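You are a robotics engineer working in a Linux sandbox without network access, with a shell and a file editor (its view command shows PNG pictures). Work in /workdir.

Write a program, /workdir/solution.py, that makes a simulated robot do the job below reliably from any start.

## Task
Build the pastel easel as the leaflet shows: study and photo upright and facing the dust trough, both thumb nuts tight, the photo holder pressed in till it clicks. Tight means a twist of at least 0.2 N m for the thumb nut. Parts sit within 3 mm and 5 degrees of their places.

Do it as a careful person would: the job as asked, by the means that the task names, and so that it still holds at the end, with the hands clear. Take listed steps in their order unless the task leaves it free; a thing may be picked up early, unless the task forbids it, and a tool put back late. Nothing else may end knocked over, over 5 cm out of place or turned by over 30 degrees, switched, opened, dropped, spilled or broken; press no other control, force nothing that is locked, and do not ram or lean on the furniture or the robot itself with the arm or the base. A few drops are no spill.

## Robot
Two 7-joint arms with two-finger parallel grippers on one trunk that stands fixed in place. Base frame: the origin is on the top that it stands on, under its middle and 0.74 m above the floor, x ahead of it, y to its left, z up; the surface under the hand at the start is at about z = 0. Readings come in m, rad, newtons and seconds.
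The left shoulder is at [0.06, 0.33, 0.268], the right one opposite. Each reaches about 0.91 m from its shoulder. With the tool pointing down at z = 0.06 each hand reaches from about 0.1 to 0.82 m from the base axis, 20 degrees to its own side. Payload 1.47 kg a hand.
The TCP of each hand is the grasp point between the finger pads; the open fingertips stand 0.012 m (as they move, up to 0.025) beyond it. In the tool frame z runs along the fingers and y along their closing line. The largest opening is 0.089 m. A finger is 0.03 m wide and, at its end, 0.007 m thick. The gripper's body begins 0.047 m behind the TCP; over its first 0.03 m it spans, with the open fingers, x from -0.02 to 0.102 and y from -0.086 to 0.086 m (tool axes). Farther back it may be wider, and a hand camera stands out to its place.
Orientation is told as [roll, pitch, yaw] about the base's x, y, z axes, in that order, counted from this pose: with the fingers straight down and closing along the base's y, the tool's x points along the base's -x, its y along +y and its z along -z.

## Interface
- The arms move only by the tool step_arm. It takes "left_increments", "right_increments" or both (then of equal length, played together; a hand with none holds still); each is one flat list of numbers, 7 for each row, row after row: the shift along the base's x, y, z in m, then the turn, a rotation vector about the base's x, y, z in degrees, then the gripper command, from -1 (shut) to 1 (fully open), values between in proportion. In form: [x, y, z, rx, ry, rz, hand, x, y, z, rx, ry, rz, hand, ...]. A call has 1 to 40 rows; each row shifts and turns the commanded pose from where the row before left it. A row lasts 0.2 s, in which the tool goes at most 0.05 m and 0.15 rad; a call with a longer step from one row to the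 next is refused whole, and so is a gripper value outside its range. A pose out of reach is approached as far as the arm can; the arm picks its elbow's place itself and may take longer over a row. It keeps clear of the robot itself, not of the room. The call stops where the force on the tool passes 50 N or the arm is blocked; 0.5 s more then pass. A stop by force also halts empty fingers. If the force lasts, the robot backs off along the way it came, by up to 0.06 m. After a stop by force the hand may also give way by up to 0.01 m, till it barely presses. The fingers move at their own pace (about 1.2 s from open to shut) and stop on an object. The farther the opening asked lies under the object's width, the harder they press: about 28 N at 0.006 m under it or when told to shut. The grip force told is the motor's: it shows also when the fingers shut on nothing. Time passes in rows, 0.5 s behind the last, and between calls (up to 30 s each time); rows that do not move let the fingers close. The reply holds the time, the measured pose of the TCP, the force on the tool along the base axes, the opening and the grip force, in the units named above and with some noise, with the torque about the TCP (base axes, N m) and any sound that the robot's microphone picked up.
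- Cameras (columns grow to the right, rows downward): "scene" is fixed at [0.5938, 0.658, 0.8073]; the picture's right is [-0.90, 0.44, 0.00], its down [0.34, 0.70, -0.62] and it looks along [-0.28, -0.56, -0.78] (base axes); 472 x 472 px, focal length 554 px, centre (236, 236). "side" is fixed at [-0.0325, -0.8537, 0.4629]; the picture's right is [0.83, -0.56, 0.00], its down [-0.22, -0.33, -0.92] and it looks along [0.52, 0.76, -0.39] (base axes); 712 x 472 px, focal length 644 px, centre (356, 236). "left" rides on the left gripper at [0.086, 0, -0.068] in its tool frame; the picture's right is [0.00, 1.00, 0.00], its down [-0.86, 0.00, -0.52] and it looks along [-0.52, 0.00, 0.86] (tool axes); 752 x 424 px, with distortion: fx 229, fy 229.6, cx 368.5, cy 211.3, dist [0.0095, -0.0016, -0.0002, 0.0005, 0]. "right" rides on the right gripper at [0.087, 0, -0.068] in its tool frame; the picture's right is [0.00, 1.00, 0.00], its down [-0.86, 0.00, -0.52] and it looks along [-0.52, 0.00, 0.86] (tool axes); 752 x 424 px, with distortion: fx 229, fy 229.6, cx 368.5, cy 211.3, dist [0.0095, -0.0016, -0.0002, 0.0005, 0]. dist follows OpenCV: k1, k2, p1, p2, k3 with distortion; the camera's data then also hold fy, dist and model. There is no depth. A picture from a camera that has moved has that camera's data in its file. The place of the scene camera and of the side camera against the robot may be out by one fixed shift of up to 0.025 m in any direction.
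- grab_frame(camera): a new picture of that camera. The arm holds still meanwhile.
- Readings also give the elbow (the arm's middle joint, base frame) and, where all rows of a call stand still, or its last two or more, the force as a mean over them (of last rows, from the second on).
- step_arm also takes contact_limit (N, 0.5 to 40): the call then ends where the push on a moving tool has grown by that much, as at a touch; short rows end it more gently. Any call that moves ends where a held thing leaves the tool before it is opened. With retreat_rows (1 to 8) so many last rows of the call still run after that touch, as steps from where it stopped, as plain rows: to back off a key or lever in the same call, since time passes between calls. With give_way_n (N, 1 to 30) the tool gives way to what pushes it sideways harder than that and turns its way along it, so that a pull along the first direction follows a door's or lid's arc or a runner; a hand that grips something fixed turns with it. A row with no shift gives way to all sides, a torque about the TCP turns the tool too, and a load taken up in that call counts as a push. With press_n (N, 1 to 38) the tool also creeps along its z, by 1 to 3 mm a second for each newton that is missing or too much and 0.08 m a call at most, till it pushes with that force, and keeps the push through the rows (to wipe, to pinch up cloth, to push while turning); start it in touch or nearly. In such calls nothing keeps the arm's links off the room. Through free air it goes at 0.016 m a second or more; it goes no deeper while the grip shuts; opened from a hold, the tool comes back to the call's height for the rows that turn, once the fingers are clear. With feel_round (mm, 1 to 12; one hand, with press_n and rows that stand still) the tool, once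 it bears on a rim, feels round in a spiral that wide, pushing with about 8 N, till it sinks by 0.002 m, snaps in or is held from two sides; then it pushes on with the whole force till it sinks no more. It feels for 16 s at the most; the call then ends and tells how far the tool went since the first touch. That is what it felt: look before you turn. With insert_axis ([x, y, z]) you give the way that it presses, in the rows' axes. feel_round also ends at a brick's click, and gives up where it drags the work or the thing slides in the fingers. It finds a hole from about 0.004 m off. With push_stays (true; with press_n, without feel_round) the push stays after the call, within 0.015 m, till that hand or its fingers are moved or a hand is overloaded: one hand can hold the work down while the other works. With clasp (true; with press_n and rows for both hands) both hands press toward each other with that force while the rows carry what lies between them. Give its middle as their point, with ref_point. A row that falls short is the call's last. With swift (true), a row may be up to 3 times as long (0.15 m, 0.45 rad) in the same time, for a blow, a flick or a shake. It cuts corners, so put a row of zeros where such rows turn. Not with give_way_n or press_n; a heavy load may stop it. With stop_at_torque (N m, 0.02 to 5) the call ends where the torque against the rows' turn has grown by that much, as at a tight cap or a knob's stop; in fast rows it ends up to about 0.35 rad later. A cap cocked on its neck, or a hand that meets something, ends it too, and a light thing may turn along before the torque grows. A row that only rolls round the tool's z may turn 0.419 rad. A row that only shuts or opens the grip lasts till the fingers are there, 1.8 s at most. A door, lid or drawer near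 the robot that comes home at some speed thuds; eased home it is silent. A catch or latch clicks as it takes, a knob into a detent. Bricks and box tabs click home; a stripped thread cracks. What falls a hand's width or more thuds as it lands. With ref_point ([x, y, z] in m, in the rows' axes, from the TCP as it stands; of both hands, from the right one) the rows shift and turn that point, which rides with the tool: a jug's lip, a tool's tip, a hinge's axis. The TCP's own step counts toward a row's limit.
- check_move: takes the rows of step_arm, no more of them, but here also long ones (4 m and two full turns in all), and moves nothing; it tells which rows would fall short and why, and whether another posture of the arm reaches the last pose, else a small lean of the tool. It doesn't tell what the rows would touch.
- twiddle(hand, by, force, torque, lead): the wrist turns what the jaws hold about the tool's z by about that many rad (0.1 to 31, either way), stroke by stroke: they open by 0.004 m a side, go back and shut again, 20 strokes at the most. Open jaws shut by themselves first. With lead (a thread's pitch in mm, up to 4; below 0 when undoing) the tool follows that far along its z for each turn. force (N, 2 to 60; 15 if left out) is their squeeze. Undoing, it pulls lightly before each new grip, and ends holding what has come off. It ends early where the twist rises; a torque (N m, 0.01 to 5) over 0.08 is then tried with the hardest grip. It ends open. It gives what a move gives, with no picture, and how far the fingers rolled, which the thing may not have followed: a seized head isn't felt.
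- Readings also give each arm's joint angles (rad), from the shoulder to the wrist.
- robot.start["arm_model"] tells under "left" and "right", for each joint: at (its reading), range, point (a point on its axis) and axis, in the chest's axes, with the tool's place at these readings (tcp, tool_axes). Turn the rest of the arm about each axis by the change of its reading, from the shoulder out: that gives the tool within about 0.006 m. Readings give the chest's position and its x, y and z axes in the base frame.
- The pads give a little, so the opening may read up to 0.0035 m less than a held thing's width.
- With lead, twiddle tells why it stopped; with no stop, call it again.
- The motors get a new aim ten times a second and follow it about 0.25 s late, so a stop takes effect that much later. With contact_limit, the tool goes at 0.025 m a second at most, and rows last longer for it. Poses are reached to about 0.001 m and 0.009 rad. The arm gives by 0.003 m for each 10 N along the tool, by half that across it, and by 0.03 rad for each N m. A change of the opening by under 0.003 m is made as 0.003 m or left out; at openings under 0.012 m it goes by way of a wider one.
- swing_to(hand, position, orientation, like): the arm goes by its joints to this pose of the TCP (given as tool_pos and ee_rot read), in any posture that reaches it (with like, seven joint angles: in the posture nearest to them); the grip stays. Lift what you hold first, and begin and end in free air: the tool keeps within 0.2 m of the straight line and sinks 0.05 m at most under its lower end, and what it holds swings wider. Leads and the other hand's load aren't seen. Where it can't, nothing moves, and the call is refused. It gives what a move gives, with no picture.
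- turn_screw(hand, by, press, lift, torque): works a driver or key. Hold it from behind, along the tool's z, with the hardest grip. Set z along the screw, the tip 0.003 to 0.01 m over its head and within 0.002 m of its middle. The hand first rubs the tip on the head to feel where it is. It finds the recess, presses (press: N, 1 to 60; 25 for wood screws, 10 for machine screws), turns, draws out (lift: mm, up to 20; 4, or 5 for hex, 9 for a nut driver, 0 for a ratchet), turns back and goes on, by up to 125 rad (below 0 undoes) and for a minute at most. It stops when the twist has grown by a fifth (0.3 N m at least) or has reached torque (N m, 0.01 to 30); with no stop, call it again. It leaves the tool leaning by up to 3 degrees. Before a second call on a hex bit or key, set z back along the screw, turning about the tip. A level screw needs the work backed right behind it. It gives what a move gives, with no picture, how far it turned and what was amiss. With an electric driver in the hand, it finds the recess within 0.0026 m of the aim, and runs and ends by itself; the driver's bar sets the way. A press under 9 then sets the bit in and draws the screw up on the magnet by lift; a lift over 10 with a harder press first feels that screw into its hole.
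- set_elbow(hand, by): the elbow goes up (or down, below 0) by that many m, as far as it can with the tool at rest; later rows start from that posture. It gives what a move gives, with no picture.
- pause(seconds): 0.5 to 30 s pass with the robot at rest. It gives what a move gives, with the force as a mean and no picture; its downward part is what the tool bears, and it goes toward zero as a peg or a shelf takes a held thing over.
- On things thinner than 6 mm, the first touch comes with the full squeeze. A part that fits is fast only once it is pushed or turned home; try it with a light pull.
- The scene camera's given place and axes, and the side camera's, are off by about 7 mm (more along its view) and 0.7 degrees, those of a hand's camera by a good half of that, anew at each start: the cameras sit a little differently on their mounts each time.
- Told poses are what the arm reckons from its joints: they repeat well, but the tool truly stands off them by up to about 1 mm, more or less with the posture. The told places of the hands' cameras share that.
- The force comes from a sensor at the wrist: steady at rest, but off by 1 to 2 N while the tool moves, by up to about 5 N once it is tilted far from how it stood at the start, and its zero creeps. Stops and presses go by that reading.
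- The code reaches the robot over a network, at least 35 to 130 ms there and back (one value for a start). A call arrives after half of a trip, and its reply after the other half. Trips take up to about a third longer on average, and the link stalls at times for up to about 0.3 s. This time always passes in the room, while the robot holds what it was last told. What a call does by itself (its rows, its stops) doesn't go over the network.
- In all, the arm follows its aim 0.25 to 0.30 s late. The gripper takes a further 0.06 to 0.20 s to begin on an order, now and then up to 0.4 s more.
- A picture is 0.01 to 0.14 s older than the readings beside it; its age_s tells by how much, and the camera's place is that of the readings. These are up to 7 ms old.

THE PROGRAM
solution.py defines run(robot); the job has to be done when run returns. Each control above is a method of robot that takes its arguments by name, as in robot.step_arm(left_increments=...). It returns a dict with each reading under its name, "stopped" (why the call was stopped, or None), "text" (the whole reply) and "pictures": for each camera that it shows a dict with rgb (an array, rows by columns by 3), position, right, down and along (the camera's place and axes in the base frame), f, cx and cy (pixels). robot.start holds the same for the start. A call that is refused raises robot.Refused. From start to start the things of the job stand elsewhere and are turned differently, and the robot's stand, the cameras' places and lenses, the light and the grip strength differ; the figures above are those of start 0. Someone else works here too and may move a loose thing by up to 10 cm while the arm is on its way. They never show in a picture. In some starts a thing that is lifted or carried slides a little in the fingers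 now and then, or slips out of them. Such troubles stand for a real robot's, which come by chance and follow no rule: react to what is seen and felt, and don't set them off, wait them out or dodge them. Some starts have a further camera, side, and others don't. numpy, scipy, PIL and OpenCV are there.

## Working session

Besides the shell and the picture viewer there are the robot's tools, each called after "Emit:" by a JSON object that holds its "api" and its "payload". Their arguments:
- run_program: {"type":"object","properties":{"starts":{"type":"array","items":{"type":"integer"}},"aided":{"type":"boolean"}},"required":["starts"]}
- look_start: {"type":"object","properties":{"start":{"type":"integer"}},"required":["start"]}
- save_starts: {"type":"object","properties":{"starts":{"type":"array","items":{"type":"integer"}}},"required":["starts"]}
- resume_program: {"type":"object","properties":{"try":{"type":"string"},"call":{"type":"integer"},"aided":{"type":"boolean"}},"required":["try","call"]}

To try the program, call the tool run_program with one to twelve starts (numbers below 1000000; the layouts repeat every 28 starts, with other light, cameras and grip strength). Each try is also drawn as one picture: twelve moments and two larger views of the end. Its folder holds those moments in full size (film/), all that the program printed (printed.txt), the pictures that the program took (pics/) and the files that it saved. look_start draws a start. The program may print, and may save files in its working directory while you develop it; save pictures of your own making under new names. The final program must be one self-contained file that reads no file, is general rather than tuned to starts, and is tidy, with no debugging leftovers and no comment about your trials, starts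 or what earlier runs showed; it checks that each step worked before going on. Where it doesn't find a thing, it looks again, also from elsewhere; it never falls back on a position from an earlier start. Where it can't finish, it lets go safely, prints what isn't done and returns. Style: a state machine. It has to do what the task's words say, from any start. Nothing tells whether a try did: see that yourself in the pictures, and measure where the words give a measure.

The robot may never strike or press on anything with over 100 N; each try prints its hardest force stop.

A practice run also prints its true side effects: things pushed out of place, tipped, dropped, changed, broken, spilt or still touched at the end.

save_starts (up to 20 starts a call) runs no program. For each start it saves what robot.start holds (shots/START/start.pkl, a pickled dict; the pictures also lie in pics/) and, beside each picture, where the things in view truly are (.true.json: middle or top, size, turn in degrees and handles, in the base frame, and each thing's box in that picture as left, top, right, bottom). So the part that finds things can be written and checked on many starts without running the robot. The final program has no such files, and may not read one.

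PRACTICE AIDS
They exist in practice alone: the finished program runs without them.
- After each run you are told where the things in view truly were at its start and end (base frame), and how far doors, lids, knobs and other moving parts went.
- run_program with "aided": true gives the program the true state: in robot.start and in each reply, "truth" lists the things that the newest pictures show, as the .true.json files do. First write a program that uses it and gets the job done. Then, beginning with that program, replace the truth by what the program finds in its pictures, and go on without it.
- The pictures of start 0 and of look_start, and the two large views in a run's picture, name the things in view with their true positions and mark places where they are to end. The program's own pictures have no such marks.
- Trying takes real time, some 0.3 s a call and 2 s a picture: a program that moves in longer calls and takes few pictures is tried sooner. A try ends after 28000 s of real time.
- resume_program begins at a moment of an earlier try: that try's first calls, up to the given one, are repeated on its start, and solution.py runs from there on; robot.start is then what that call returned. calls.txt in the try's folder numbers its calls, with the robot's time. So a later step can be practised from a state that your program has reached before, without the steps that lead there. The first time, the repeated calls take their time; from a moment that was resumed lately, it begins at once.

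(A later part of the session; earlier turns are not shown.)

Emit:
{"api": "run_program", "payload": {"starts": [70,71,72,73,75,77,78,81,83,84,87,89], "aided": true}}

```text
start 70: the program ran to its end; ended at 1273 s after 580 calls; force stops 0; side effects: none; picture: runs/029_start70/film.png
truly, at the start (base frame, m): easel base middle [0.352, 0.007, 0.015], turned -86.0 degrees; grooved post middle [0.404, 0.413, 0.104], turned -95.0 degrees; hand rest fork middle [0.339, 0.419, 0.046], turned -95.0 degrees; grooved post middle [0.399, 0.353, 0.104], turned 85.0 degrees; hand rest fork middle [0.335, 0.369, 0.046], turned -95.0 degrees; mounted sunset study middle [0.467, 0.332, 0.066], turned -95.0 degrees; ledge rail middle [0.343, -0.243, 0.026], turned -19.0 degrees; top rail middle [0.324, -0.297, 0.019], turned -19.0 degrees; small photo card middle [0.413, 0.279, 0.044], turned -95.0 degrees; dust trough middle [0.304, -0.354, 0.023], turned -19.0 degrees; red hand rest stick middle [0.285, -0.408, 0.018], turned -19.0 degrees; thumb nut middle [0.325, 0.315, 0.033], turned -95.0 degrees; thumb nut middle [0.32, 0.265, 0.033], turned -95.0 degrees; photo holder middle [0.502, 0.138, 0.008], turned -131.0 degrees; grey batten rest middle [0.315, -0.323, 0.009], turned -109.0 degrees; grey parts stand middle [0.392, 0.339, 0.017], turned -95.0 degrees
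truly, at the end (base frame, m): easel base middle [0.352, 0.007, 0.015], turned -86.0 degrees; grooved post middle [0.38, 0.111, 0.108], turned -89.0 degrees; hand rest fork middle [0.305, -0.121, 0.05], turned 93.0 degrees; grooved post middle [0.394, -0.092, 0.108], turned 91.0 degrees; hand rest fork middle [0.289, 0.128, 0.05], turned 94.0 degrees; mounted sunset study middle [0.387, 0.009, 0.118], turned -86.0 degrees; ledge rail middle [0.387, 0.01, 0.044], turned -86.0 degrees; top rail middle [0.387, 0.01, 0.187], turned -86.0 degrees; small photo card middle [0.387, 0.011, 0.231], turned -86.0 degrees; dust trough middle [0.343, 0.007, 0.035], turned 94.0 degrees; red hand rest stick middle [0.297, 0.003, 0.081], turned 94.0 degrees; thumb nut middle [0.394, -0.092, 0.201], turned 91.0 degrees; thumb nut middle [0.38, 0.111, 0.201], turned 124.0 degrees; photo holder middle [0.387, 0.01, 0.199], turned 93.0 degrees; red spray head middle [0.3, -0.595, 0.008], turned -90.0 degrees; small yellow bottle middle [0.3, -0.52, 0.056], turned -75.0 degrees
truly, parts that move: light switch rocker turns from -7 (shut) to 7 (open) degrees: 7 at the start, 7 to 7 on the way, 7 at the end
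The easel is built.

start 71: the program ran to its end; ended at 1276 s after 562 calls; force stops 0; side effects: none; picture: runs/029_start71/film.png
truly, at the start (base frame, m): easel base middle [0.352, -0.009, 0.015], turned -88.0 degrees; grooved post middle [0.413, 0.412, 0.104], turned -93.0 degrees; hand rest fork middle [0.348, 0.416, 0.046], turned -93.0 degrees; grooved post middle [0.41, 0.353, 0.104], turned 87.0 degrees; hand rest fork middle [0.345, 0.366, 0.046], turned -93.0 degrees; mounted sunset study middle [0.479, 0.334, 0.066], turned -93.0 degrees; ledge rail middle [0.495, -0.214, 0.014], turned -77.0 degrees; top rail middle [0.228, -0.083, 0.007], turned -94.0 degrees; small photo card middle [0.426, 0.278, 0.044], turned -93.0 degrees; dust trough middle [0.465, -0.439, 0.011], turned 15.0 degrees; red hand rest stick middle [0.384, -0.379, 0.018], turned 0.0 degrees; thumb nut middle [0.337, 0.312, 0.033], turned -93.0 degrees; thumb nut middle [0.334, 0.262, 0.033], turned -93.0 degrees; photo holder middle [0.235, 0.371, 0.008], turned 142.0 degrees; grey batten rest middle [0.385, -0.29, 0.009], turned -90.0 degrees; grey parts stand middle [0.404, 0.338, 0.017], turned -93.0 degrees
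truly, at the end (base frame, m): easel base middle [0.352, -0.009, 0.015], turned -88.0 degrees; grooved post middle [0.383, 0.093, 0.108], turned -90.0 degrees; hand rest fork middle [0.301, -0.136, 0.05], turned 92.0 degrees; grooved post middle [0.39, -0.11, 0.108], turned 90.0 degrees; hand rest fork middle [0.292, 0.114, 0.05], turned 92.0 degrees; mounted sunset study middle [0.387, -0.009, 0.118], turned -88.0 degrees; ledge rail middle [0.386, -0.008, 0.044], turned 92.0 degrees; top rail middle [0.386, -0.008, 0.187], turned -88.0 degrees; small photo card middle [0.386, -0.008, 0.231], turned -87.0 degrees; dust trough middle [0.343, -0.01, 0.035], turned 92.0 degrees; red hand rest stick middle [0.297, -0.011, 0.081], turned -88.0 degrees; thumb nut middle [0.39, -0.11, 0.201], turned 75.0 degrees; thumb nut middle [0.383, 0.093, 0.201], turned 175.0 degrees; photo holder middle [0.386, -0.008, 0.2], turned 92.0 degrees; red spray head middle [0.3, -0.595, 0.008], turned -90.0 degrees; small yellow bottle middle [0.299, -0.52, 0.056], turned -75.0 degrees
The easel is built.

start 72: the program ran to its end; ended at 1296 s after 572 calls; force stops 0; side effects: none; picture: runs/029_start72/film.png
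truly, at the start (base frame, m): easel base middle [0.269, 0.085, 0.015], turned 19.0 degrees; grooved post middle [0.3, 0.454, 0.104], turned -91.0 degrees; hand rest fork middle [0.235, 0.455, 0.046], turned -91.0 degrees; grooved post middle [0.299, 0.394, 0.104], turned 89.0 degrees; hand rest fork middle [0.234, 0.405, 0.046], turned -91.0 degrees; mounted sunset study middle [0.369, 0.377, 0.066], turned -91.0 degrees; ledge rail middle [0.344, -0.099, 0.014], turned 174.0 degrees; top rail middle [0.425, -0.241, 0.019], turned 13.0 degrees; small photo card middle [0.318, 0.32, 0.044], turned -91.0 degrees; dust trough middle [0.438, -0.299, 0.023], turned 13.0 degrees; red hand rest stick middle [0.45, -0.355, 0.018], turned 13.0 degrees; thumb nut middle [0.228, 0.351, 0.033], turned -91.0 degrees; thumb nut middle [0.227, 0.301, 0.033], turned -91.0 degrees; photo holder middle [0.187, 0.456, 0.008], turned -84.0 degrees; easel leaflet middle [0.566, 0.1, 0.133], turned -86.0 degrees; grey parts stand middle [0.294, 0.379, 0.017], turned -91.0 degrees
truly, at the end (base frame, m): easel base middle [0.269, 0.085, 0.015], turned 19.0 degrees; grooved post middle [0.161, 0.086, 0.108], turned 17.0 degrees; hand rest fork middle [0.405, 0.073, 0.05], turned -162.0 degrees; grooved post middle [0.354, 0.151, 0.108], turned -164.0 degrees; hand rest fork middle [0.169, -0.007, 0.05], turned -162.0 degrees; mounted sunset study middle [0.258, 0.118, 0.118], turned 19.0 degrees; ledge rail middle [0.258, 0.118, 0.044], turned -161.0 degrees; top rail middle [0.257, 0.118, 0.187], turned 19.0 degrees; small photo card middle [0.258, 0.118, 0.231], turned 18.0 degrees; dust trough middle [0.272, 0.077, 0.035], turned 19.0 degrees; red hand rest stick middle [0.287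, 0.032, 0.081], turned 19.0 degrees; thumb nut middle [0.354, 0.151, 0.201], turned -165.0 degrees; thumb nut middle [0.161, 0.086, 0.201], turned -85.0 degrees; photo holder middle [0.258, 0.118, 0.2], turned -161.0 degrees; sprayer leaflet middle [0.583, -0.74, 0.133], turned -90.0 degrees; yellow spray head middle [0.32, -0.545, 0.008], turned -90.0 degrees
The easel is built.

start 73: the program ran to its end; ended at 1212 s after 531 calls; force stops 0; side effects: none; picture: runs/029_start73/film.png
truly, at the start (base frame, m): easel base middle [0.231, 0.039, 0.015], turned 5.0 degrees; grooved post middle [0.314, 0.42, 0.104], turned -97.0 degrees; hand rest fork middle [0.25, 0.428, 0.046], turned -97.0 degrees; grooved post middle [0.307, 0.36, 0.104], turned 83.0 degrees; hand rest fork middle [0.244, 0.378, 0.046], turned -97.0 degrees; mounted sunset study middle [0.375, 0.337, 0.066], turned -97.0 degrees; ledge rail middle [0.295, -0.101, 0.021], turned -8.0 degrees; top rail middle [0.429, -0.172, 0.019], turned -3.0 degrees; small photo card middle [0.318, 0.285, 0.044], turned -97.0 degrees; dust trough middle [0.335, -0.394, 0.011], turned 2.0 degrees; red hand rest stick middle [0.423, -0.289, 0.018], turned -3.0 degrees; thumb nut middle [0.232, 0.324, 0.033], turned -97.0 degrees; thumb nut middle [0.226, 0.275, 0.033], turned -97.0 degrees; photo holder middle [0.242, 0.181, 0.008], turned 149.0 degrees; easel leaflet middle [0.576, 0.163, 0.133], turned -91.0 degrees; grey parts stand middle [0.3, 0.346, 0.017], turned -97.0 degrees
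truly, at the end (base frame, m): easel base middle [0.231, 0.039, 0.015], turned 5.0 degrees; grooved post middle [0.329, 0.083, 0.108], turned -177.0 degrees; hand rest fork middle [0.361, -0.004, 0.05], turned -175.0 degrees; grooved post middle [0.126, 0.065, 0.108], turned 3.0 degrees; hand rest fork middle [0.111, -0.027, 0.05], turned 5.0 degrees; mounted sunset study middle [0.228, 0.074, 0.118], turned 6.0 degrees; ledge rail middle [0.228, 0.074, 0.044], turned -175.0 degrees; top rail middle [0.227, 0.073, 0.187], turned 5.0 degrees; small photo card middle [0.228, 0.074, 0.231], turned 5.0 degrees; dust trough middle [0.232, 0.03, 0.035], turned -175.0 degrees; red hand rest stick middle [0.236, -0.015, 0.081], turned -175.0 degrees; thumb nut middle [0.329, 0.083, 0.201], turned 161.0 degrees; thumb nut middle [0.126, 0.065, 0.201], turned -60.0 degrees; photo holder middle [0.227, 0.073, 0.2], turned -175.0 degrees; sprayer leaflet middle [0.583, -0.74, 0.133], turned -90.0 degrees; yellow spray head middle [0.32, -0.545, 0.008], turned -90.0 degrees
truly, parts that move: light switch rocker turns from -7 (shut) to 7 (open) degrees: 7 at the start, 7 to 7 on the way, 7 at the end
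The easel is built.

start 75: the program ran to its end; ended at 1297 s after 585 calls; force stops 0; side effects: none; picture: runs/029_start75/film.png
truly, at the start (base frame, m): easel base middle [0.28, 0.0, 0.015], turned 153.0 degrees; grooved post middle [0.397, 0.391, 0.104], turned -110.0 degrees; hand rest fork middle [0.336, 0.413, 0.046], turned -110.0 degrees; grooved post middle [0.377, 0.334, 0.104], turned 70.0 degrees; hand rest fork middle [0.319, 0.366, 0.046], turned -110.0 degrees; mounted sunset study middle [0.438, 0.296, 0.066], turned -110.0 degrees; ledge rail middle [0.393, -0.215, 0.026], turned -18.0 degrees; top rail middle [0.375, -0.27, 0.019], turned -18.0 degrees; small photo card middle [0.372, 0.259, 0.044], turned -110.0 degrees; dust trough middle [0.356, -0.326, 0.023], turned -18.0 degrees; red hand rest stick middle [0.338, -0.381, 0.018], turned -18.0 degrees; thumb nut middle [0.296, 0.316, 0.033], turned -110.0 degrees; thumb nut middle [0.279, 0.269, 0.033], turned -110.0 degrees; photo holder middle [0.516, 0.026, 0.008], turned -119.0 degrees; grey parts stand middle [0.367, 0.322, 0.017], turned -110.0 degrees; grey batten rest middle [0.366, -0.296, 0.009], turned -108.0 degrees
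truly, at the end (base frame, m): easel base middle [0.28, 0.0, 0.015], turned 153.0 degrees; grooved post middle [0.355, -0.077, 0.108], turned 151.0 degrees; hand rest fork middle [0.192, 0.105, 0.05], turned 153.0 degrees; grooved post middle [0.173, 0.014, 0.108], turned -29.0 degrees; hand rest fork middle [0.416, -0.007, 0.05], turned 153.0 degrees; mounted sunset study middle [0.264, -0.032, 0.118], turned 154.0 degrees; ledge rail middle [0.264, -0.031, 0.044], turned 154.0 degrees; top rail middle [0.264, -0.032, 0.187], turned 154.0 degrees; small photo card middle [0.263, -0.033, 0.231], turned 154.0 degrees; dust trough middle [0.283, 0.008, 0.035], turned -27.0 degrees; red hand rest stick middle [0.305, 0.048, 0.081], turned -27.0 degrees; thumb nut middle [0.355, -0.077, 0.201], turned -43.0 degrees; thumb nut middle [0.173, 0.014, 0.201], turned 99.0 degrees; photo holder middle [0.264, -0.032, 0.2], turned -26.0 degrees; red spray head middle [0.3, -0.595, 0.008], turned -90.0 degrees; small yellow bottle middle [0.3, -0.52, 0.056], turned -75.0 degrees
truly, parts that move: light switch rocker turns from -7 (shut) to 7 (open) degrees: 7 at the start, 7 to 7 on the way, 7 at the end
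The easel is built.

start 77: the program ran to its end; ended at 1836 s after 863 calls; force stops 0; side effects: none; picture: runs/029_start77/film.png
truly, at the start (base frame, m): easel base middle [0.354, 0.046, 0.015], turned -75.0 degrees; grooved post middle [0.389, 0.415, 0.104], turned -90.0 degrees; hand rest fork middle [0.324, 0.415, 0.046], turned -90.0 degrees; grooved post middle [0.389, 0.355, 0.104], turned 90.0 degrees; hand rest fork middle [0.324, 0.365, 0.046], turned -90.0 degrees; mounted sunset study middle [0.46, 0.34, 0.066], turned -90.0 degrees; ledge rail middle [0.323, -0.193, 0.023], turned -175.0 degrees; top rail middle [0.425, -0.246, 0.019], turned 3.0 degrees; small photo card middle [0.41, 0.282, 0.044], turned -90.0 degrees; dust trough middle [0.428, -0.306, 0.023], turned 3.0 degrees; red hand rest stick middle [0.432, -0.363, 0.018], turned 3.0 degrees; thumb nut middle [0.319, 0.31, 0.033], turned -90.0 degrees; thumb nut middle [0.319, 0.26, 0.033], turned -90.0 degrees; photo holder middle [0.356, 0.472, 0.008], turned -15.0 degrees; easel leaflet middle [0.641, 0.073, 0.133], turned -93.0 degrees; grey parts stand middle [0.384, 0.34, 0.017], turned -90.0 degrees
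truly, at the end (base frame, m): easel base middle [0.354, 0.046, 0.015], turned -75.0 degrees; grooved post middle [0.36, 0.153, 0.108], turned -77.0 degrees; hand rest fork middle [0.267, 0.152, 0.05], turned 106.0 degrees; grooved post middle [0.415, -0.043, 0.108], turned 103.0 degrees; hand rest fork middle [0.334, -0.09, 0.05], turned 106.0 degrees; mounted sunset study middle [0.387, 0.056, 0.118], turned -74.0 degrees; ledge rail middle [0.388, 0.055, 0.044], turned -74.0 degrees; top rail middle [0.388, 0.056, 0.187], turned -74.0 degrees; small photo card middle [0.387, 0.055, 0.231], turned -74.0 degrees; dust trough middle [0.345, 0.043, 0.035], turned 105.0 degrees; red hand rest stick middle [0.301, 0.032, 0.081], turned -74.0 degrees; thumb nut middle [0.36, 0.153, 0.201], turned 88.0 degrees; thumb nut middle [0.415, -0.043, 0.201], turned -90.0 degrees; photo holder middle [0.388, 0.056, 0.2], turned -74.0 degrees; red spray head middle [0.3, -0.545, 0.008], turned -90.0 degrees; yellow spray head middle [0.37, -0.545, 0.008], turned -90.0 degrees
truly, parts that move: light switch rocker turns from -7 (shut) to 7 (open) degrees: 7 at the start, 7 to 7 on the way, 7 at the end
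The easel is built.

start 78: the program ran to its end; ended at 1315 s after 615 calls; force stops 0; side effects: none; picture: runs/029_start78/film.png
truly, at the start (base frame, m): easel base middle [0.272, 0.125, 0.015], turned -162.0 degrees; grooved post middle [0.327, 0.468, 0.104], turned -76.0 degrees; hand rest fork middle [0.264, 0.452, 0.046], turned -76.0 degrees; grooved post middle [0.341, 0.41, 0.104], turned 104.0 degrees; hand rest fork middle [0.276, 0.403, 0.046], turned -76.0 degrees; mounted sunset study middle [0.413, 0.413, 0.066], turned -76.0 degrees; ledge rail middle [0.31, -0.084, 0.026], turned 13.0 degrees; top rail middle [0.323, -0.14, 0.019], turned 13.0 degrees; small photo card middle [0.38, 0.344, 0.044], turned -76.0 degrees; dust trough middle [0.423, -0.338, 0.011], turned -167.0 degrees; red hand rest stick middle [0.348, -0.254, 0.018], turned 13.0 degrees; thumb nut middle [0.285, 0.349, 0.033], turned -76.0 degrees; thumb nut middle [0.297, 0.3, 0.033], turned -76.0 degrees; photo holder middle [0.512, 0.331, 0.008], turned -90.0 degrees; grey batten rest middle [0.329, -0.167, 0.009], turned -77.0 degrees; grey parts stand middle [0.34, 0.394, 0.017], turned -76.0 degrees
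truly, at the end (base frame, m): easel base middle [0.272, 0.125, 0.015], turned -162.0 degrees; grooved post middle [0.379, 0.124, 0.108], turned -164.0 degrees; hand rest fork middle [0.374, 0.216, 0.05], turned 18.0 degrees; grooved post middle [0.186, 0.06, 0.108], turned 15.0 degrees; hand rest fork middle [0.136, 0.139, 0.05], turned 18.0 degrees; mounted sunset study middle [0.283, 0.092, 0.118], turned -162.0 degrees; ledge rail middle [0.283, 0.091, 0.044], turned -162.0 degrees; top rail middle [0.282, 0.091, 0.187], turned 18.0 degrees; small photo card middle [0.281, 0.092, 0.231], turned -162.0 degrees; dust trough middle [0.268, 0.133, 0.035], turned -162.0 degrees; red hand rest stick middle [0.255, 0.178, 0.081], turned 18.0 degrees; thumb nut middle [0.379, 0.124, 0.201], turned 0.0 degrees; thumb nut middle [0.186, 0.06, 0.201], turned -90.0 degrees; photo holder middle [0.282, 0.091, 0.2], turned -162.0 degrees; pump stand middle [0.38, -0.958, 0.046], turned 0.0 degrees; red spray head middle [0.3, -0.495, 0.008], turned -90.0 degrees
The easel is built.

start 81: the program ran to its end; ended at 1306 s after 590 calls; force stops 0; side effects: none; picture: runs/029_start81/film.png
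truly, at the start (base frame, m): easel base middle [0.269, 0.068, 0.015], turned 9.0 degrees; grooved post middle [0.277, 0.409, 0.104], turned -73.0 degrees; hand rest fork middle [0.215, 0.39, 0.046], turned -73.0 degrees; grooved post middle [0.295, 0.352, 0.104], turned 107.0 degrees; hand rest fork middle [0.23, 0.342, 0.046], turned -73.0 degrees; mounted sunset study middle [0.367, 0.358, 0.066], turned -73.0 degrees; ledge rail middle [0.315, -0.12, 0.026], turned -4.0 degrees; top rail middle [0.311, -0.177, 0.019], turned -4.0 degrees; small photo card middle [0.336, 0.288, 0.044], turned -73.0 degrees; dust trough middle [0.401, -0.388, 0.011], turned -8.0 degrees; red hand rest stick middle [0.304, -0.294, 0.018], turned -4.0 degrees; thumb nut middle [0.242, 0.288, 0.033], turned -73.0 degrees; thumb nut middle [0.256, 0.24, 0.033], turned -73.0 degrees; photo holder middle [0.36, 0.502, 0.008], turned -82.0 degrees; easel leaflet middle [0.571, 0.109, 0.133], turned -86.0 degrees; grey parts stand middle [0.295, 0.336, 0.017], turned -73.0 degrees
truly, at the end (base frame, m): easel base middle [0.269, 0.068, 0.015], turned 9.0 degrees; grooved post middle [0.163, 0.085, 0.108], turned 7.0 degrees; hand rest fork middle [0.155, -0.007, 0.05], turned -171.0 degrees; grooved post middle [0.364, 0.119, 0.108], turned -173.0 degrees; hand rest fork middle [0.402, 0.034, 0.05], turned -170.0 degrees; mounted sunset study middle [0.264, 0.102, 0.118], turned 10.0 degrees; ledge rail middle [0.263, 0.102, 0.044], turned -170.0 degrees; top rail middle [0.263, 0.102, 0.187], turned -170.0 degrees; small photo card middle [0.265, 0.102, 0.231], turned 10.0 degrees; dust trough middle [0.27, 0.059, 0.035], turned -171.0 degrees; red hand rest stick middle [0.28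, 0.014, 0.081], turned -171.0 degrees; thumb nut middle [0.364, 0.119, 0.201], turned -8.0 degrees; thumb nut middle [0.163, 0.085, 0.201], turned 82.0 degrees; photo holder middle [0.263, 0.102, 0.199], turned -170.0 degrees; sprayer leaflet middle [0.583, -0.74, 0.133], turned -90.0 degrees; yellow spray head middle [0.32, -0.545, 0.008], turned -90.0 degrees
The easel is built.

start 83: the program ran to its end; ended at 1276 s after 595 calls; force stops 1, the hardest at 50 N; side effects: none; picture: runs/029_start83/film.png
truly, at the start (base frame, m): easel base middle [0.228, -0.091, 0.015], turned 4.0 degrees; grooved post middle [0.286, 0.338, 0.104], turned -86.0 degrees; hand rest fork middle [0.221, 0.334, 0.046], turned -86.0 degrees; grooved post middle [0.29, 0.278, 0.104], turned 94.0 degrees; hand rest fork middle [0.224, 0.284, 0.046], turned -86.0 degrees; mounted sunset study middle [0.361, 0.267, 0.066], turned -86.0 degrees; ledge rail middle [0.383, -0.474, 0.014], turned -174.0 degrees; top rail middle [0.313, -0.286, 0.019], turned 11.0 degrees; small photo card middle [0.315, 0.206, 0.044], turned -86.0 degrees; dust trough middle [0.324, -0.345, 0.023], turned 11.0 degrees; red hand rest stick middle [0.335, -0.401, 0.018], turned 11.0 degrees; thumb nut middle [0.223, 0.229, 0.033], turned -86.0 degrees; thumb nut middle [0.226, 0.179, 0.033], turned -86.0 degrees; photo holder middle [0.239, 0.092, 0.008], turned -88.0 degrees; easel leaflet middle [0.567, -0.051, 0.133], turned -89.0 degrees; grey batten rest middle [0.318, -0.314, 0.009], turned -79.0 degrees
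truly, at the end (base frame, m): easel base middle [0.228, -0.091, 0.015], turned 4.0 degrees; grooved post middle [0.327, -0.049, 0.108], turned -179.0 degrees; hand rest fork middle [0.357, -0.137, 0.05], turned -176.0 degrees; grooved post middle [0.124, -0.063, 0.108], turned 2.0 degrees; hand rest fork middle [0.107, -0.155, 0.05], turned 4.0 degrees; mounted sunset study middle [0.225, -0.056, 0.118], turned 4.0 degrees; ledge rail middle [0.226, -0.056, 0.044], turned 4.0 degrees; top rail middle [0.225, -0.055, 0.187], turned 4.0 degrees; small photo card middle [0.225, -0.055, 0.231], turned 4.0 degrees; dust trough middle [0.229, -0.1, 0.035], turned -176.0 degrees; red hand rest stick middle [0.231, -0.146, 0.081], turned 4.0 degrees; thumb nut middle [0.124, -0.063, 0.201], turned -21.0 degrees; thumb nut middle [0.327, -0.049, 0.201], turned 31.0 degrees; photo holder middle [0.225, -0.055, 0.199], turned 4.0 degrees; small yellow bottle middle [0.299, -0.57, 0.056], turned -75.0 degrees; red spray head middle [0.3, -0.645, 0.008], turned -90.0 degrees
truly, parts that move: light switch rocker turns from -7 (shut) to 7 (open) degrees: 7 at the start, 7 to 7 on the way, 7 at the end
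The easel is built.

start 84: the program ran to its end; ended at 1266 s after 563 calls; force stops 0; side effects: none; picture: runs/029_start84/film.png
truly, at the start (base frame, m): easel base middle [0.267, -0.001, 0.015], turned -135.0 degrees; grooved post middle [0.385, 0.362, 0.104], turned -90.0 degrees; hand rest fork middle [0.32, 0.362, 0.046], turned -90.0 degrees; grooved post middle [0.385, 0.302, 0.104], turned 90.0 degrees; hand rest fork middle [0.32, 0.312, 0.046], turned -90.0 degrees; mounted sunset study middle [0.456, 0.287, 0.066], turned -90.0 degrees; ledge rail middle [0.308, -0.234, 0.026], turned 22.0 degrees; top rail middle [0.329, -0.287, 0.019], turned 22.0 degrees; small photo card middle [0.406, 0.229, 0.044], turned -90.0 degrees; dust trough middle [0.351, -0.343, 0.023], turned 22.0 degrees; red hand rest stick middle [0.372, -0.396, 0.018], turned 22.0 degrees; thumb nut middle [0.315, 0.257, 0.033], turned -90.0 degrees; thumb nut middle [0.315, 0.207, 0.033], turned -90.0 degrees; photo holder middle [0.354, 0.438, 0.008], turned -12.0 degrees; grey parts stand middle [0.38, 0.287, 0.017], turned -90.0 degrees; grey batten rest middle [0.339, -0.313, 0.009], turned -68.0 degrees
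truly, at the end (base frame, m): easel base middle [0.267, -0.001, 0.015], turned -135.0 degrees; grooved post middle [0.364, 0.045, 0.108], turned -138.0 degrees; hand rest fork middle [0.14, -0.05, 0.05], turned 45.0 degrees; grooved post middle [0.219, -0.098, 0.108], turned 43.0 degrees; hand rest fork middle [0.317, 0.125, 0.05], turned -135.0 degrees; mounted sunset study middle [0.292, -0.027, 0.118], turned -135.0 degrees; ledge rail middle [0.292, -0.026, 0.044], turned 45.0 degrees; top rail middle [0.292, -0.026, 0.187], turned 45.0 degrees; small photo card middle [0.291, -0.025, 0.231], turned -135.0 degrees; dust trough middle [0.261, 0.005, 0.035], turned 45.0 degrees; red hand rest stick middle [0.228, 0.036, 0.081], turned 45.0 degrees; thumb nut middle [0.219, -0.098, 0.201], turned 27.0 degrees; thumb nut middle [0.364, 0.045, 0.201], turned -151.0 degrees; photo holder middle [0.292, -0.026, 0.2], turned 45.0 degrees; red spray head middle [0.3, -0.595, 0.008], turned -90.0 degrees; small yellow bottle middle [0.3, -0.52, 0.056], turned -75.0 degrees
truly, parts that move: light switch rocker turns from -7 (shut) to 7 (open) degrees: 7 at the start, 7 to 7 on the way, 7 at the end
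The easel is built.

start 87: the program ran to its end; ended at 1288 s after 594 calls; force stops 0; side effects: none; picture: runs/029_start87/film.png
truly, at the start (base frame, m): easel base middle [0.257, 0.056, 0.015], turned -6.0 degrees; grooved post middle [0.437, 0.487, 0.104], turned -101.0 degrees; hand rest fork middle [0.373, 0.499, 0.046], turned -101.0 degrees; grooved post middle [0.425, 0.428, 0.104], turned 79.0 degrees; hand rest fork middle [0.364, 0.45, 0.046], turned -101.0 degrees; mounted sunset study middle [0.492, 0.4, 0.066], turned -101.0 degrees; ledge rail middle [0.325, -0.101, 0.026], turned -5.0 degrees; top rail middle [0.32, -0.158, 0.019], turned -5.0 degrees; small photo card middle [0.432, 0.353, 0.044], turned -101.0 degrees; dust trough middle [0.32, -0.351, 0.011], turned 176.0 degrees; red hand rest stick middle [0.31, -0.275, 0.018], turned -5.0 degrees; thumb nut middle [0.348, 0.397, 0.033], turned -101.0 degrees; thumb nut middle [0.339, 0.348, 0.033], turned -101.0 degrees; photo holder middle [0.291, 0.245, 0.008], turned 46.0 degrees; grey parts stand middle [0.418, 0.414, 0.017], turned -101.0 degrees; grey batten rest middle [0.318, -0.186, 0.009], turned -95.0 degrees
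truly, at the end (base frame, m): easel base middle [0.257, 0.056, 0.015], turned -6.0 degrees; grooved post middle [0.16, 0.102, 0.108], turned -8.0 degrees; hand rest fork middle [0.376, -0.013, 0.05], turned 174.0 degrees; grooved post middle [0.362, 0.079, 0.108], turned 172.0 degrees; hand rest fork middle [0.127, 0.016, 0.05], turned 174.0 degrees; mounted sunset study middle [0.261, 0.091, 0.118], turned -6.0 degrees; ledge rail middle [0.261, 0.091, 0.044], turned -6.0 degrees; top rail middle [0.261, 0.091, 0.187], turned -6.0 degrees; small photo card middle [0.261, 0.091, 0.231], turned -6.0 degrees; dust trough middle [0.256, 0.047, 0.035], turned -6.0 degrees; red hand rest stick middle [0.251, 0.001, 0.081], turned 174.0 degrees; thumb nut middle [0.16, 0.102, 0.201], turned 157.0 degrees; thumb nut middle [0.362, 0.079, 0.201], turned 127.0 degrees; photo holder middle [0.261, 0.091, 0.2], turned -6.0 degrees; pump stand middle [0.38, -0.958, 0.046], turned 0.0 degrees; red spray head middle [0.3, -0.495, 0.008], turned -90.0 degrees
The easel is built.

start 89: the program ran to its end; ended at 1076 s after 646 calls; force stops 0; side effects: none; picture: runs/029_start89/film.png
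truly, at the start (base frame, m): easel base middle [0.225, -0.102, 0.015], turned 68.0 degrees; grooved post middle [0.377, 0.31, 0.104], turned -100.0 degrees; hand rest fork middle [0.313, 0.321, 0.046], turned -100.0 degrees; grooved post middle [0.367, 0.251, 0.104], turned 80.0 degrees; hand rest fork middle [0.305, 0.272, 0.046], turned -100.0 degrees; mounted sunset study middle [0.434, 0.225, 0.066], turned -100.0 degrees; ledge rail middle [0.431, -0.356, 0.026], turned -26.0 degrees; top rail middle [0.405, -0.407, 0.019], turned -26.0 degrees; small photo card middle [0.376, 0.176, 0.044], turned -100.0 degrees; dust trough middle [0.379, -0.461, 0.023], turned -26.0 degrees; red hand rest stick middle [0.354, -0.512, 0.018], turned -26.0 degrees; thumb nut middle [0.291, 0.219, 0.033], turned -100.0 degrees; thumb nut middle [0.282, 0.169, 0.033], turned -100.0 degrees; photo holder middle [0.516, 0.106, 0.008], turned -121.0 degrees; grey batten rest middle [0.393, -0.432, 0.009], turned -116.0 degrees; grey parts stand middle [0.36, 0.237, 0.017], turned -100.0 degrees
truly, at the end (base frame, m): easel base middle [0.225, -0.102, 0.015], turned 67.0 degrees; grooved post middle [0.232, 0.006, 0.108], turned -113.0 degrees; hand rest fork middle [0.313, 0.321, 0.046], turned -100.0 degrees; grooved post middle [0.155, -0.184, 0.108], turned 68.0 degrees; hand rest fork middle [0.305, 0.272, 0.046], turned -100.0 degrees; mounted sunset study middle [0.193, -0.089, 0.118], turned 68.0 degrees; ledge rail middle [0.193, -0.088, 0.044], turned 68.0 degrees; top rail middle [0.194, -0.09, 0.187], turned 69.0 degrees; small photo card middle [0.375, 0.176, 0.044], turned -100.0 degrees; dust trough middle [0.379, -0.461, 0.023], turned -26.0 degrees; red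 hand rest stick middle [0.354, -0.512, 0.018], turned -26.0 degrees; thumb nut middle [0.232, 0.006, 0.201], turned 52.0 degrees; thumb nut middle [0.282, 0.169, 0.033], turned -100.0 degrees; photo holder middle [0.516, 0.106, 0.008], turned -121.0 degrees; small yellow bottle middle [0.299, -0.62, 0.056], turned -75.0 degrees; small teal bottle middle [0.38, -0.62, 0.056], turned -105.0 degrees
truly, parts that move: light switch rocker turns from -7 (shut) to 7 (open) degrees: 7 at the start, 7 to 7 on the way, 7 at the end
Not done: nut 2, holder, photo, trough, fork 1, fork 2, stick. Last setback: the nut 2 cannot be taken
```

```bash
cd /workdir; for s in 70 71 72 73 75 77 78 81 83 84 87; do echo "== $s"; grep -E "SETBACK|SLID|BANNED|seen False|STOPPED|thud|UNWIND" runs/029_start$s/log.txt | cut -c1-130 | head -12; done
```

```text
== 70
[120]   found rest fit 10 sup 0.30 seen False [ 276.6 -320.5   -0. ] [  0.    -0.   163.89] err [-15.6 -35.2  -3. ] yaw -87.1 tilt
[211]    slide [ 0.   4.  -0.5] gain 0.11 of 0.57 SLID
[602]    STOPPED the twist at the wrist rose to the torque asked for
[835]    STOPPED the twist at the wrist rose to the torque asked for
[971]    slide [ 0.  10.4  0.5] gain 0.12 of 0.43 SLID
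[1043]    slide [ 0.8  6.4 -1.5] gain 0.21 of 0.84 SLID
== 71
[622]    STOPPED the twist at the wrist rose to the torque asked for
[831]    STOPPED the twist at the wrist rose to the torque asked for
[1036]    slide [ 0.  13.6 -6.5] gain 0.07 of 0.85 SLID
== 72
[619]    STOPPED the twist at the wrist rose to the torque asked for
[830]    STOPPED the twist at the wrist rose to the torque asked for
[870] UNWIND [ 1.393 -0.621 -0.396  2.278 -0.225  1.464 -0.86 ]
== 73
[609]    STOPPED the twist at the wrist rose to the torque asked for
[820]    STOPPED the twist at the wrist rose to the torque asked for
== 75
[125]   found rest fit 10 sup 0.30 seen False [598.9 -64.    0. ] [ 0.    0.   90.14] err [-138.9  297.9   -3. ] yaw 18.1 tilt 0.0
[338]    slide [ 0.  -0.8  2. ] gain 0.21 of 0.77 SLID
[473]    STOPPED stopped in row 7 (left hand): the held thing left the tool; the commanded pose is now the measured one
[475] SETBACK GRASP the nut 1 has left the fingers
[667]    STOPPED the twist at the wrist rose to the torque asked for
[874]    STOPPED the twist at the wrist rose to the torque asked for
[924] UNWIND [ 3.03  -0.672 -1.892  1.253 -0.63   1.632 -0.038]
== 77
[268]    STOPPED stopped in row 4 (right hand): the held thing left the tool; the commanded pose is now the measured one
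[270] SETBACK AIM the ledge has left the fingers
[295] UNWIND [ 3.002  0.627 -2.62   2.339  0.302  1.374  1.792]
[331]    slide [-0.8  2.4 -5. ] gain 0.09 of 0.54 SLID
[708]    STOPPED the twist at the wrist rose to the torque asked for
[917]    STOPPED the twist at the wrist rose to the torque asked for
[957] UNWIND [ 0.304 -0.243  0.389  2.012  0.086  1.351 -2.21 ]
[1028] SETBACK AIM the base is not where it was
[1058] SETBACK AIM the base is not where it was
[1086] SETBACK AIM the base is not where it was
[1115] SETBACK AIM the base is not where it was
[1143] SETBACK AIM the base is not where it was
== 78
[78]   found base fit 2 sup 0.41 seen False [275.8 120.6  -0. ] [   0.      0.   -161.95] err [ 5.4  2.  -0. ] yaw 0.1 tilt 0.0/0
[78] SETBACK SURVEY the base is not to be seen
[175] UNWIND [ 2.993 -0.506 -1.646  1.885 -0.531  1.262 -1.7  ]
[698]    STOPPED the twist at the wrist rose to the torque asked for
[910]    STOPPED the twist at the wrist rose to the torque asked for
== 81
[619]    STOPPED the twist at the wrist rose to the torque asked for
[818]    STOPPED the twist at the wrist rose to the torque asked for
[846] UNWIND [ 1.48  -0.595 -0.445  2.253 -0.25   1.447 -0.974]
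[1136] BANNED
[1190] BANNED
[1192] UNWIND [-3.058  1.192  2.929  3.145 -0.215  1.185  0.384]
== 83
[632]    STOPPED the twist at the wrist rose to the torque asked for
[828]    STOPPED the twist at the wrist rose to the torque asked for
[932]    STOPPED stopped in row 3 (left hand): the force on the tool passed its limit at 50 N (the readings are from after the sto
[1137] BANNED
[1148] BANNED
[1157] BANNED
[1168] BANNED
== 84
[616]    STOPPED the twist at the wrist rose to the torque asked for
[821]    STOPPED the twist at the wrist rose to the torque asked for
[862] UNWIND [ 0.709 -0.274  0.257  2.056  0.072  1.346 -2.295]
== 87
[349]    slide [0.  0.  3.5] gain 0.36 of 0.85 SLID
[635]    STOPPED the twist at the wrist rose to the torque asked for
[840]    STOPPED the twist at the wrist rose to the torque asked for
[988] UNWIND [ 0.867 -0.508  0.038  2.25   0.017  1.403 -0.084]
[1019]    STOPPED stopped in row 7 (right hand): the held thing left the tool; the commanded pose is now the measured one
[1021] SETBACK GRASP the trough has left the fingers
[1038] UNWIND [-0.578 -0.822  0.347  2.485  0.255  1.454  1.81 ]
```

```bash
cd /workdir && grep -E "SETBACK|SLID|BANNED|plan |check_move|UNWIND|TIGHT" runs/029_start89/log.txt | cut -c1-300 | sed -n '1,30p'
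```

```text
[119] plan post 1 0.18 left 0 1
[183] plan post 2 0.96 left 3 0
[192]    check_move: left hand would fall short: row 23, 24, 25, 26, 27, 28, 29 (row 23: the arm would meet the other arm; short by 0.027 m and 0.017 rad; no clear posture reaches the last pose from here; it does with the tool turned by [-0.244, 0.105, 0.0] rad about the base axes)
[192]    check_move: left hand would fall short: row 30, 31, 32, 33, 34, 35, 36, 37 (row 30: the arm would meet the other arm; short by 0.011 m and 0.0 rad; no clear posture reaches the last pose from here; it does with the tool turned by [-0.244, 0.105, 0.0] rad about the base axes)
[192] BANNED
[192] plan post 2 1.25 left 2 0
[200]    check_move: left hand would fall short: row 22, 23, 24, 25, 26, 27, 28, 29 (row 22: the arm would meet the other arm; short by 0.013 m and 0.0 rad; no clear posture reaches the last pose from here; it does with the tool turned by [-0.471, -0.192, 0.087] rad about the base axes)
[200] BANNED
[202] plan post 2 1.24 left 4 0
[247] plan ledge 1.57 right 0 1
[315] plan study 0.45 left 1 0
[380] plan rail 0.4 right 0 1
[433] plan nut 1 1.15 left 0 4
[480] == TIGHTEN nut 1 call 292
[648] TIGHT the twist at the wrist rose to the torque asked for 6.1 7.0
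[652] plan nut 2 1.08 left 18 8
[661]    check_move: left hand would fall short: row 18, 19, 20, 21, 22, 23, 24 (row 18: the arm would meet the other arm; short by 0.027 m and 0.017 rad; no clear posture reaches the last pose from here; it does with the tool turned by [-0.105, 0.244, 0.0] rad about the base axes)
[661]    check_move: left hand would fall short: row 26, 27, 28, 29, 30, 31, 32 (row 26: the arm would meet the other arm; short by 0.025 m and 0.0 rad; no clear posture reaches the last pose from here; it does with the tool turned by [-0.105, 0.244, 0.0] rad about the base axes)
[661] BANNED
[661] plan nut 2 1.13 left 3 13
[668]    check_move: left hand would fall short: row 21, 22, 23, 24, 25, 26, 27 (row 21: the arm would meet the other arm; short by 0.02 m and 0.105 rad; no clear posture reaches the last pose from here; it does with the tool turned by [-0.105, 0.244, 0.0] rad about the base axes)
[668]    check_move: left hand would fall short: row 29, 30, 31, 32, 33, 34, 35 (row 29: the arm would meet the other arm; short by 0.025 m and 0.0 rad; no clear posture reaches the last pose from here; it does with the tool turned by [-0.105, 0.244, 0.0] rad about the base axes)
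[668] BANNED
[670] plan nut 2 1.18 left 0 10
[679]    check_move: left hand would fall short: row 35, 36, 37, 38, 39, 40 (row 35: the arm would meet the other arm; short by 0.015 m and 0.157 rad; no clear posture reaches the last pose from here; it does with the tool turned by [-0.105, 0.244, 0.0] rad about the base axes)
[679]    check_move: left hand would fall short: row 36, 37, 38, 39, 40 (row 36: the arm would meet the other arm; short by 0.025 m and 0.0 rad; no clear posture reaches the last pose from here; it does with the tool turned by [-0.105, 0.244, 0.0] rad about the base axes)
[679] BANNED
[679] plan nut 2 1.16 left 12 10
[687]    check_move: left hand would fall short: row 18, 19, 20, 21, 22, 23, 24 (row 18: the arm would meet the other arm; short by 0.03 m and 0.087 rad; no clear posture reaches the last pose from here; it does with the tool turned by [-0.105, 0.244, 0.0] rad about the base axes)
[687]    check_move: left hand would fall short: row 26, 27, 28, 29, 30, 31, 32 (row 26: the arm would meet the other arm; short by 0.024 m and 0.0 rad; no clear posture reaches the last pose from here; it does with the tool turned by [-0.105, 0.244, 0.0] rad about the base axes)
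```

```bash
cd /workdir && for s in 81 83; do echo == $s; grep -E "BANNED|plan fork|plan stick|check_move" runs/029_start$s/log.txt | cut -c1-190 | tail -12; done; echo == 77; awk '/^\[10[0-2][0-9]\]/,0' runs/029_start77/log.txt | grep -E "^\[.*(==|SETBACK|found|fit)|base " | cut -c1-150 | sed -n '1,22p'; grep -E "SETBACK|plan " runs/029_start77/log.txt | tail -14 | cut -c1-100
```

```text
== 81
[1117] plan fork 1 2.17 left 8 2
[1127]    check_move: left hand would fall short: row 24 (row 24: the arm would meet the robot's body; short by 0.012 m and 0.105 rad; another posture of the arm reaches the last pose)
[1136]    check_move: left hand would fall short: row 1 (row 1: the arm would meet the robot's body; short by 0.025 m and 0.017 rad; another posture of the arm reaches the last pose)
[1136]    check_move: left hand would fall short: row 1 (row 1: the arm would meet the robot's body; short by 0.025 m and 0.017 rad; another posture of the arm reaches the last pose)
[1136] BANNED
[1138] plan fork 1 1.93 left 4 1
[1182] plan fork 2 1.17 left 3 3
[1190]    check_move: left hand would fall short: row 1, 2 (row 1: the arm would meet the robot's body; short by 0.049 m and 0.017 rad; another posture of the arm reaches the last pose)
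[1190]    check_move: left hand would fall short: row 1, 2 (row 1: the arm would meet the robot's body; short by 0.049 m and 0.017 rad; another posture of the arm reaches the last pose)
[1190] BANNED
[1199] plan fork 2 1.14 left 4 3
[1241] plan stick 0.42 right 0 0
== 83
[1148]    check_move: left hand would fall short: row 28, 29, 30, 31, 32, 33, 34, 35, 36, 37, 38, 39 (row 28: joint 1 at its end (1 is at the shoulder); short by 0.021 m and 0.017 rad; anoth
[1148] BANNED
[1150] plan fork 2 1.33 left 8 1
[1157]    check_move: left hand would fall short: row 24, 25, 26, 27, 28, 29, 30 (row 24: the arm would meet the other arm; short by 0.021 m and 0.052 rad; no clear posture reaches the last 
[1157]    check_move: left hand would fall short: row 32, 33, 34, 35, 36, 37, 38 (row 32: the arm would meet the other arm; short by 0.032 m and 0.0 rad; no clear posture reaches the last po
[1157] BANNED
[1158] plan fork 2 1.38 left 10 1
[1168]    check_move: left hand would fall short: row 24, 25, 26, 27, 28, 29, 30 (row 24: the arm would meet the other arm; short by 0.021 m and 0.052 rad; no clear posture reaches the last 
[1168]    check_move: left hand would fall short: row 31, 32, 33, 34, 35, 36, 37, 38 (row 31: the arm would meet the other arm; short by 0.006 m and 0.0 rad; no clear posture reaches the las
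[1168] BANNED
[1170] plan fork 2 2.53 left 9 0
[1217] plan stick 0.28 right 1 0
== 77
[1000] == APPROACH holder call 400
[1009]   found holder fit 63 sup 0.81 seen True [220.5 518.6   8. ] [ 90.    0.  166.5] err [-0.5  0.5 -0. ] yaw 0.5 tilt 90.0/90
[1009]   fit 63 
[1009]   fit 64 
[1009] == GRASP holder call 406
[1019] == AIM holder call 412
[1028]   fit 65 
[1028]   fit 66 
       base    sup 0.13 n  15  off [ 0.2 -1.3 -0.4  0.   0.  -0.1] err [-0.5  0.6 -0.9] yaw 0.4 tilt 0.6/0 
[1028] SETBACK AIM the base is not where it was
[1028] == RECOVER holder call 416
[1032] == SEARCH holder call 418
[1049]   found base fit 67 sup 0.74 seen True [353.6  46.7  -0. ] [  0.02   0.   -74.63] err [ 0.6  0.5 -0. ] yaw 0.4 tilt 0.0/0
[1049]   fit 67 
       base    sup 0.74 n 530 [0.66 0.71 0.83] off [ 0.5 -0.9 -0.   0.   0.   0. ] err [ 0.6  0.5 -0. ] yaw 0.4 tilt 0.0/0 
[1049] == AIM holder call 427
[1058]   fit 68 
[1058]   fit 69 
       base    sup 0.11 n  14  off [ 0.8 -1.2 -0.5  0.1  0.  -0. ] err [-1.4 -0.  -0.5] yaw 0.3 tilt 0.1/0 
[1058] SETBACK AIM the base is not where it was
[1058] == RECOVER holder call 431
[1060] == SEARCH holder call 433
[1058] SETBACK AIM the base is not where it was
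[1086] SETBACK AIM the base is not where it was
[1115] SETBACK AIM the base is not where it was
[1143] SETBACK AIM the base is not where it was
[1229] SETBACK PRESS the holder is not in its place
[1339] SETBACK PLAN there is no way to hold the holder
[1369] SETBACK PLAN there is no way to hold the holder
[1399] plan holder 5.79 left 87 0
[1448] plan holder 1.64 right 2 1
[1542] plan photo 0.36 left 0 0
[1597] plan trough 2.32 right 12 1
[1678] plan fork 1 1.0 left 3 1
[1729] plan fork 2 0.25 left 3 3
[1772] plan stick 0.31 right 1 0
```

```bash
cd /workdir && awk '/^\[11[4-9][0-9]\]/,/^\[1448\]/' runs/029_start77/log.txt | grep -vE "^ +(post|ledge|study|nut|rail|base)|  fit [0-9]+ $" | cut -c1-165 | sed -n '1,75p'
```

```text
[1143]    slide [2.4 1.6 7. ] gain 0.05 of 0.33 
      *holder  sup 0.42 n  45  off [-0.5 -0.  -0.2 -0.   0.   0. ] err [-5.7 -0.1  3.4] yaw -0.3 tilt 0.2/4
[1143] SETBACK AIM the base is not where it was
[1143] == RECOVER holder call 476
[1146] == SEARCH holder call 478
[1163]   found base fit 79 sup 0.77 seen True [354.1  46.8   0. ] [  0.02   0.   -74.54] err [0.8 0.  0. ] yaw 0.5 tilt 0.0/0
[1163] == AIM holder call 487
[1172]    slide [2.4 1.6 7. ] gain 0.03 of 0.33 
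      *holder  sup 0.34 n  45  off [-0.4 -0.  -0.2 -0.   0.   0. ] err [-5.7  0.3  3.1] yaw 0.3 tilt 0.2/4
[1175]    slide [ 2.4  0.  -5.5] gain 0.02 of 0.32 
      *holder  sup 0.25 n  45  off [-0.2 -0.  -0.  -0.   0.1  0. ] err [-5.8 -0.6  3.4] yaw 0.3 tilt 0.2/4
[1175] == GAUGE holder call 493
[1183]    touch [ 5.4 -1.  15.7] [ 0.1  0.2 -0.2] [ 1.  -0.3  0.6] [0.04 0.04 0.07] 0.0319
[1184]    gauged 4.9 [0.  4.8 0. ]
[1184] == AIM holder call 498
[1188]    slide [ 2.4 -0.8  7. ] gain 0.08 of 0.53 
      *holder  sup 0.34 n  47  off [ 0.4 -0.   0.3 -0.  -0.   0. ] err [-5.5  0.2 -1.2] yaw 0.3 tilt 0.0/4
[1191]    slide [2.4 0.  7.5] gain 0.05 of 0.51 
      *holder  sup 0.27 n  47  off [ 0.1  0.   0.1 -0.  -0.   0. ] err [-5.9  0.1 -0.7] yaw 0.3 tilt 0.0/4
[1191] == INSERT holder call 504
[1192]    aim 0.0 0.0 [-0.9 -0.4 13.9] [ 0.  -0.  -0.3] [ 0.8  0.  -0.2] [0.03 0.03 0.06] 0.0319
[1195]    touch [-1.2 -0.8 11.1] [-0.4  0.1  0.1] [0.2 0.3 0.6] [0.06 0.02 0.08] 0.0319
[1197]    aim -2.8 0.0 [-0.3  2.3 13.6] [ 0.1 -0.3  0. ] [ 0.9  0.1 -0.1] [0.03 0.07 0.05] 0.0319
[1201]    touch [-0.5  2.1  9.9] [-0.2 -0.   0.4] [ 1.  -0.1 -0.3] [0.04 0.05 0.09] 0.0319
[1203]    aim -1.4 2.4 [ 1.6  0.7 13.4] [-0.1 -0.1 -0.2] [ 0.7  0.1 -0.3] [0.03 0.02 0.05] 0.0319
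[1206]    free [1.2 1.6 8. ] [-1.   0.1 -0. ] [-3.8  2.8 11. ] [ 0.22 -0.16  0.21] 0.0319
[1207] == RELEASE holder call 513
[1207]    HEARD ['heard: thud']
[1210] == PRESS holder call 515
[1216]    press [-0.1 -0.3 11.9] [0. 0. 0.]
[1218]    press [-0.2 -0.4  9.9] [0.2 0.5 0. ]
[1219]    press [0.4 1.  8. ] [0.  0.4 0. ]
[1220]    press [ 0.2 -0.3  5.8] [-0.1  0.3  0.1]
[1221]    press [-0.1 -0.5  4. ] [-0.1  0.2  0.1]
[1222]    press [-0.3  0.7  1.9] [-0.1  0.5  0.4]
[1224]    press [ 0.1 -0.5 -0.3] [-0.3  0.4  0. ]
[1225]    press [ 0.1 -0.5 -2.2] [-0.1  0.4  0.2]
[1226]    press [-0.6  0.4 -3.1] [0.  0.5 0.2]
[1228]    press [ 0.1 -0.4 -5.5] [-0.2  0.5  0. ]
[1229] CLICKED False
[1229] SETBACK PRESS the holder is not in its place
[1229] == RECOVER holder call 529
[1233] == SEARCH holder call 531
[1249]   found holder fit 88 sup 0.46 seen False [420.  227.3  27.7] [-2.91 -2.6  98.99] err [233.4 -20.6   9.1] yaw 77.0 tilt 3.9/90
       holder  sup 0.46 n  86 [0.46 0.   0.  ] off [ 0.  -0.7 -0.4 -3.  -2.5 -3.9] err [233.4 -20.6   9.1] yaw 77.0 tilt 3.9/90
[1324]   fit 89
[1324]   found holder fit 90 sup 0.77 seen True [364.6 -15.9  33.8] [  89.      4.66 -160.47] err [ 0.4 -0.1 -0.9] yaw -2.5 tilt 89.0/90
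       holder  sup 0.77 n 237  off [-0.5 -0.8 -1.9 -1.2  4.6  4.6] err [ 0.4 -0.1 -0.9] yaw -2.5 tilt 89.0/90
[1324] == PLAN holder call 599
[1324] UNWIND [-0.08  -0.627 -0.283  2.283 -0.168  1.47   0.927]
[1339]    unwound [-0.002 -0.44   0.002  1.819  0.     1.763 -0.002]
[1339] SETBACK PLAN there is no way to hold the holder
[1339] == RECOVER holder call 602
[1346] == SEARCH holder call 604
[1361]   found holder fit 91 sup 0.69 seen True [364.6 -15.6  34.9] [  91.22    4.41 -157.57] err [ 0.2 -0.8 -0.4] yaw 0.4 tilt 91.2/90
       holder  sup 0.69 n 178 [0.64 0.73 0.94] off [ 0.7 -0.2  0.5  2.2 -0.2  2.7] err [ 0.2 -0.8 -0.4] yaw 0.4 tilt 91.2/90
[1361] == PLAN holder call 613
[1361] UNWIND [ 0.391 -0.126  0.419  1.991  0.054  1.264  2.051]
[1369]    unwound [ 0.009 -0.443 -0.005  1.824 -0.002  1.758  0.002]
[1369] SETBACK PLAN there is no way to hold the holder
[1369] == RECOVER holder call 616
[1376] == SEARCH holder call 618
[1391]   found holder fit 92 sup 0.69 seen True [364.5 -16.2  35.1] [  91.07    5.04 -158.79] err [ 0.7 -0.7 -0.2] yaw -0.8 tilt 91.1/90
       holder  sup 0.69 n 169 [0.95 0.69 0.66] off [-0.   0.5  0.2 -0.1  0.6 -1.2] err [ 0.7 -0.7 -0.2] yaw -0.8 tilt 91.1/90
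[1391] == PLAN holder call 627
[1391] UNWIND [ 0.4   -0.124  0.407  1.984  0.058  1.274  2.049]
[1399]    unwound [ 0.002 -0.442  0.     1.822 -0.002  1.761  0.002]
[1399] plan holder 5.79 left 87 0
[1399] == APPROACH holder call 630
[1420]   found holder fit 93 sup 0.69 seen True [365.4 -14.9  34.3] [  89.56    6.44 -157.19] err [-0.1 -0.3 -0.6] yaw 0.8 tilt 89.6/90
       holder  sup 0.69 n 141 [0.8  0.61] off [-0.8 -1.  -0.4 -1.5  1.4  1.8] err [-0.1 -0.3 -0.6] yaw 0.8 tilt 89.6/90
       holder  sup 0.68 n 140 [0.58 0.79] off [-0.2 -0.  -0.2 -0.8  0.9 -0.2] err [-0.3 -0.4 -0.8] yaw 0.5 tilt 88.7/90
[1420] == GRASP holder call 638
[1434] shut 0.0333 [1.2 0.8 0.5] 27.6
[1436] == SET_DOWN holder call 644
```

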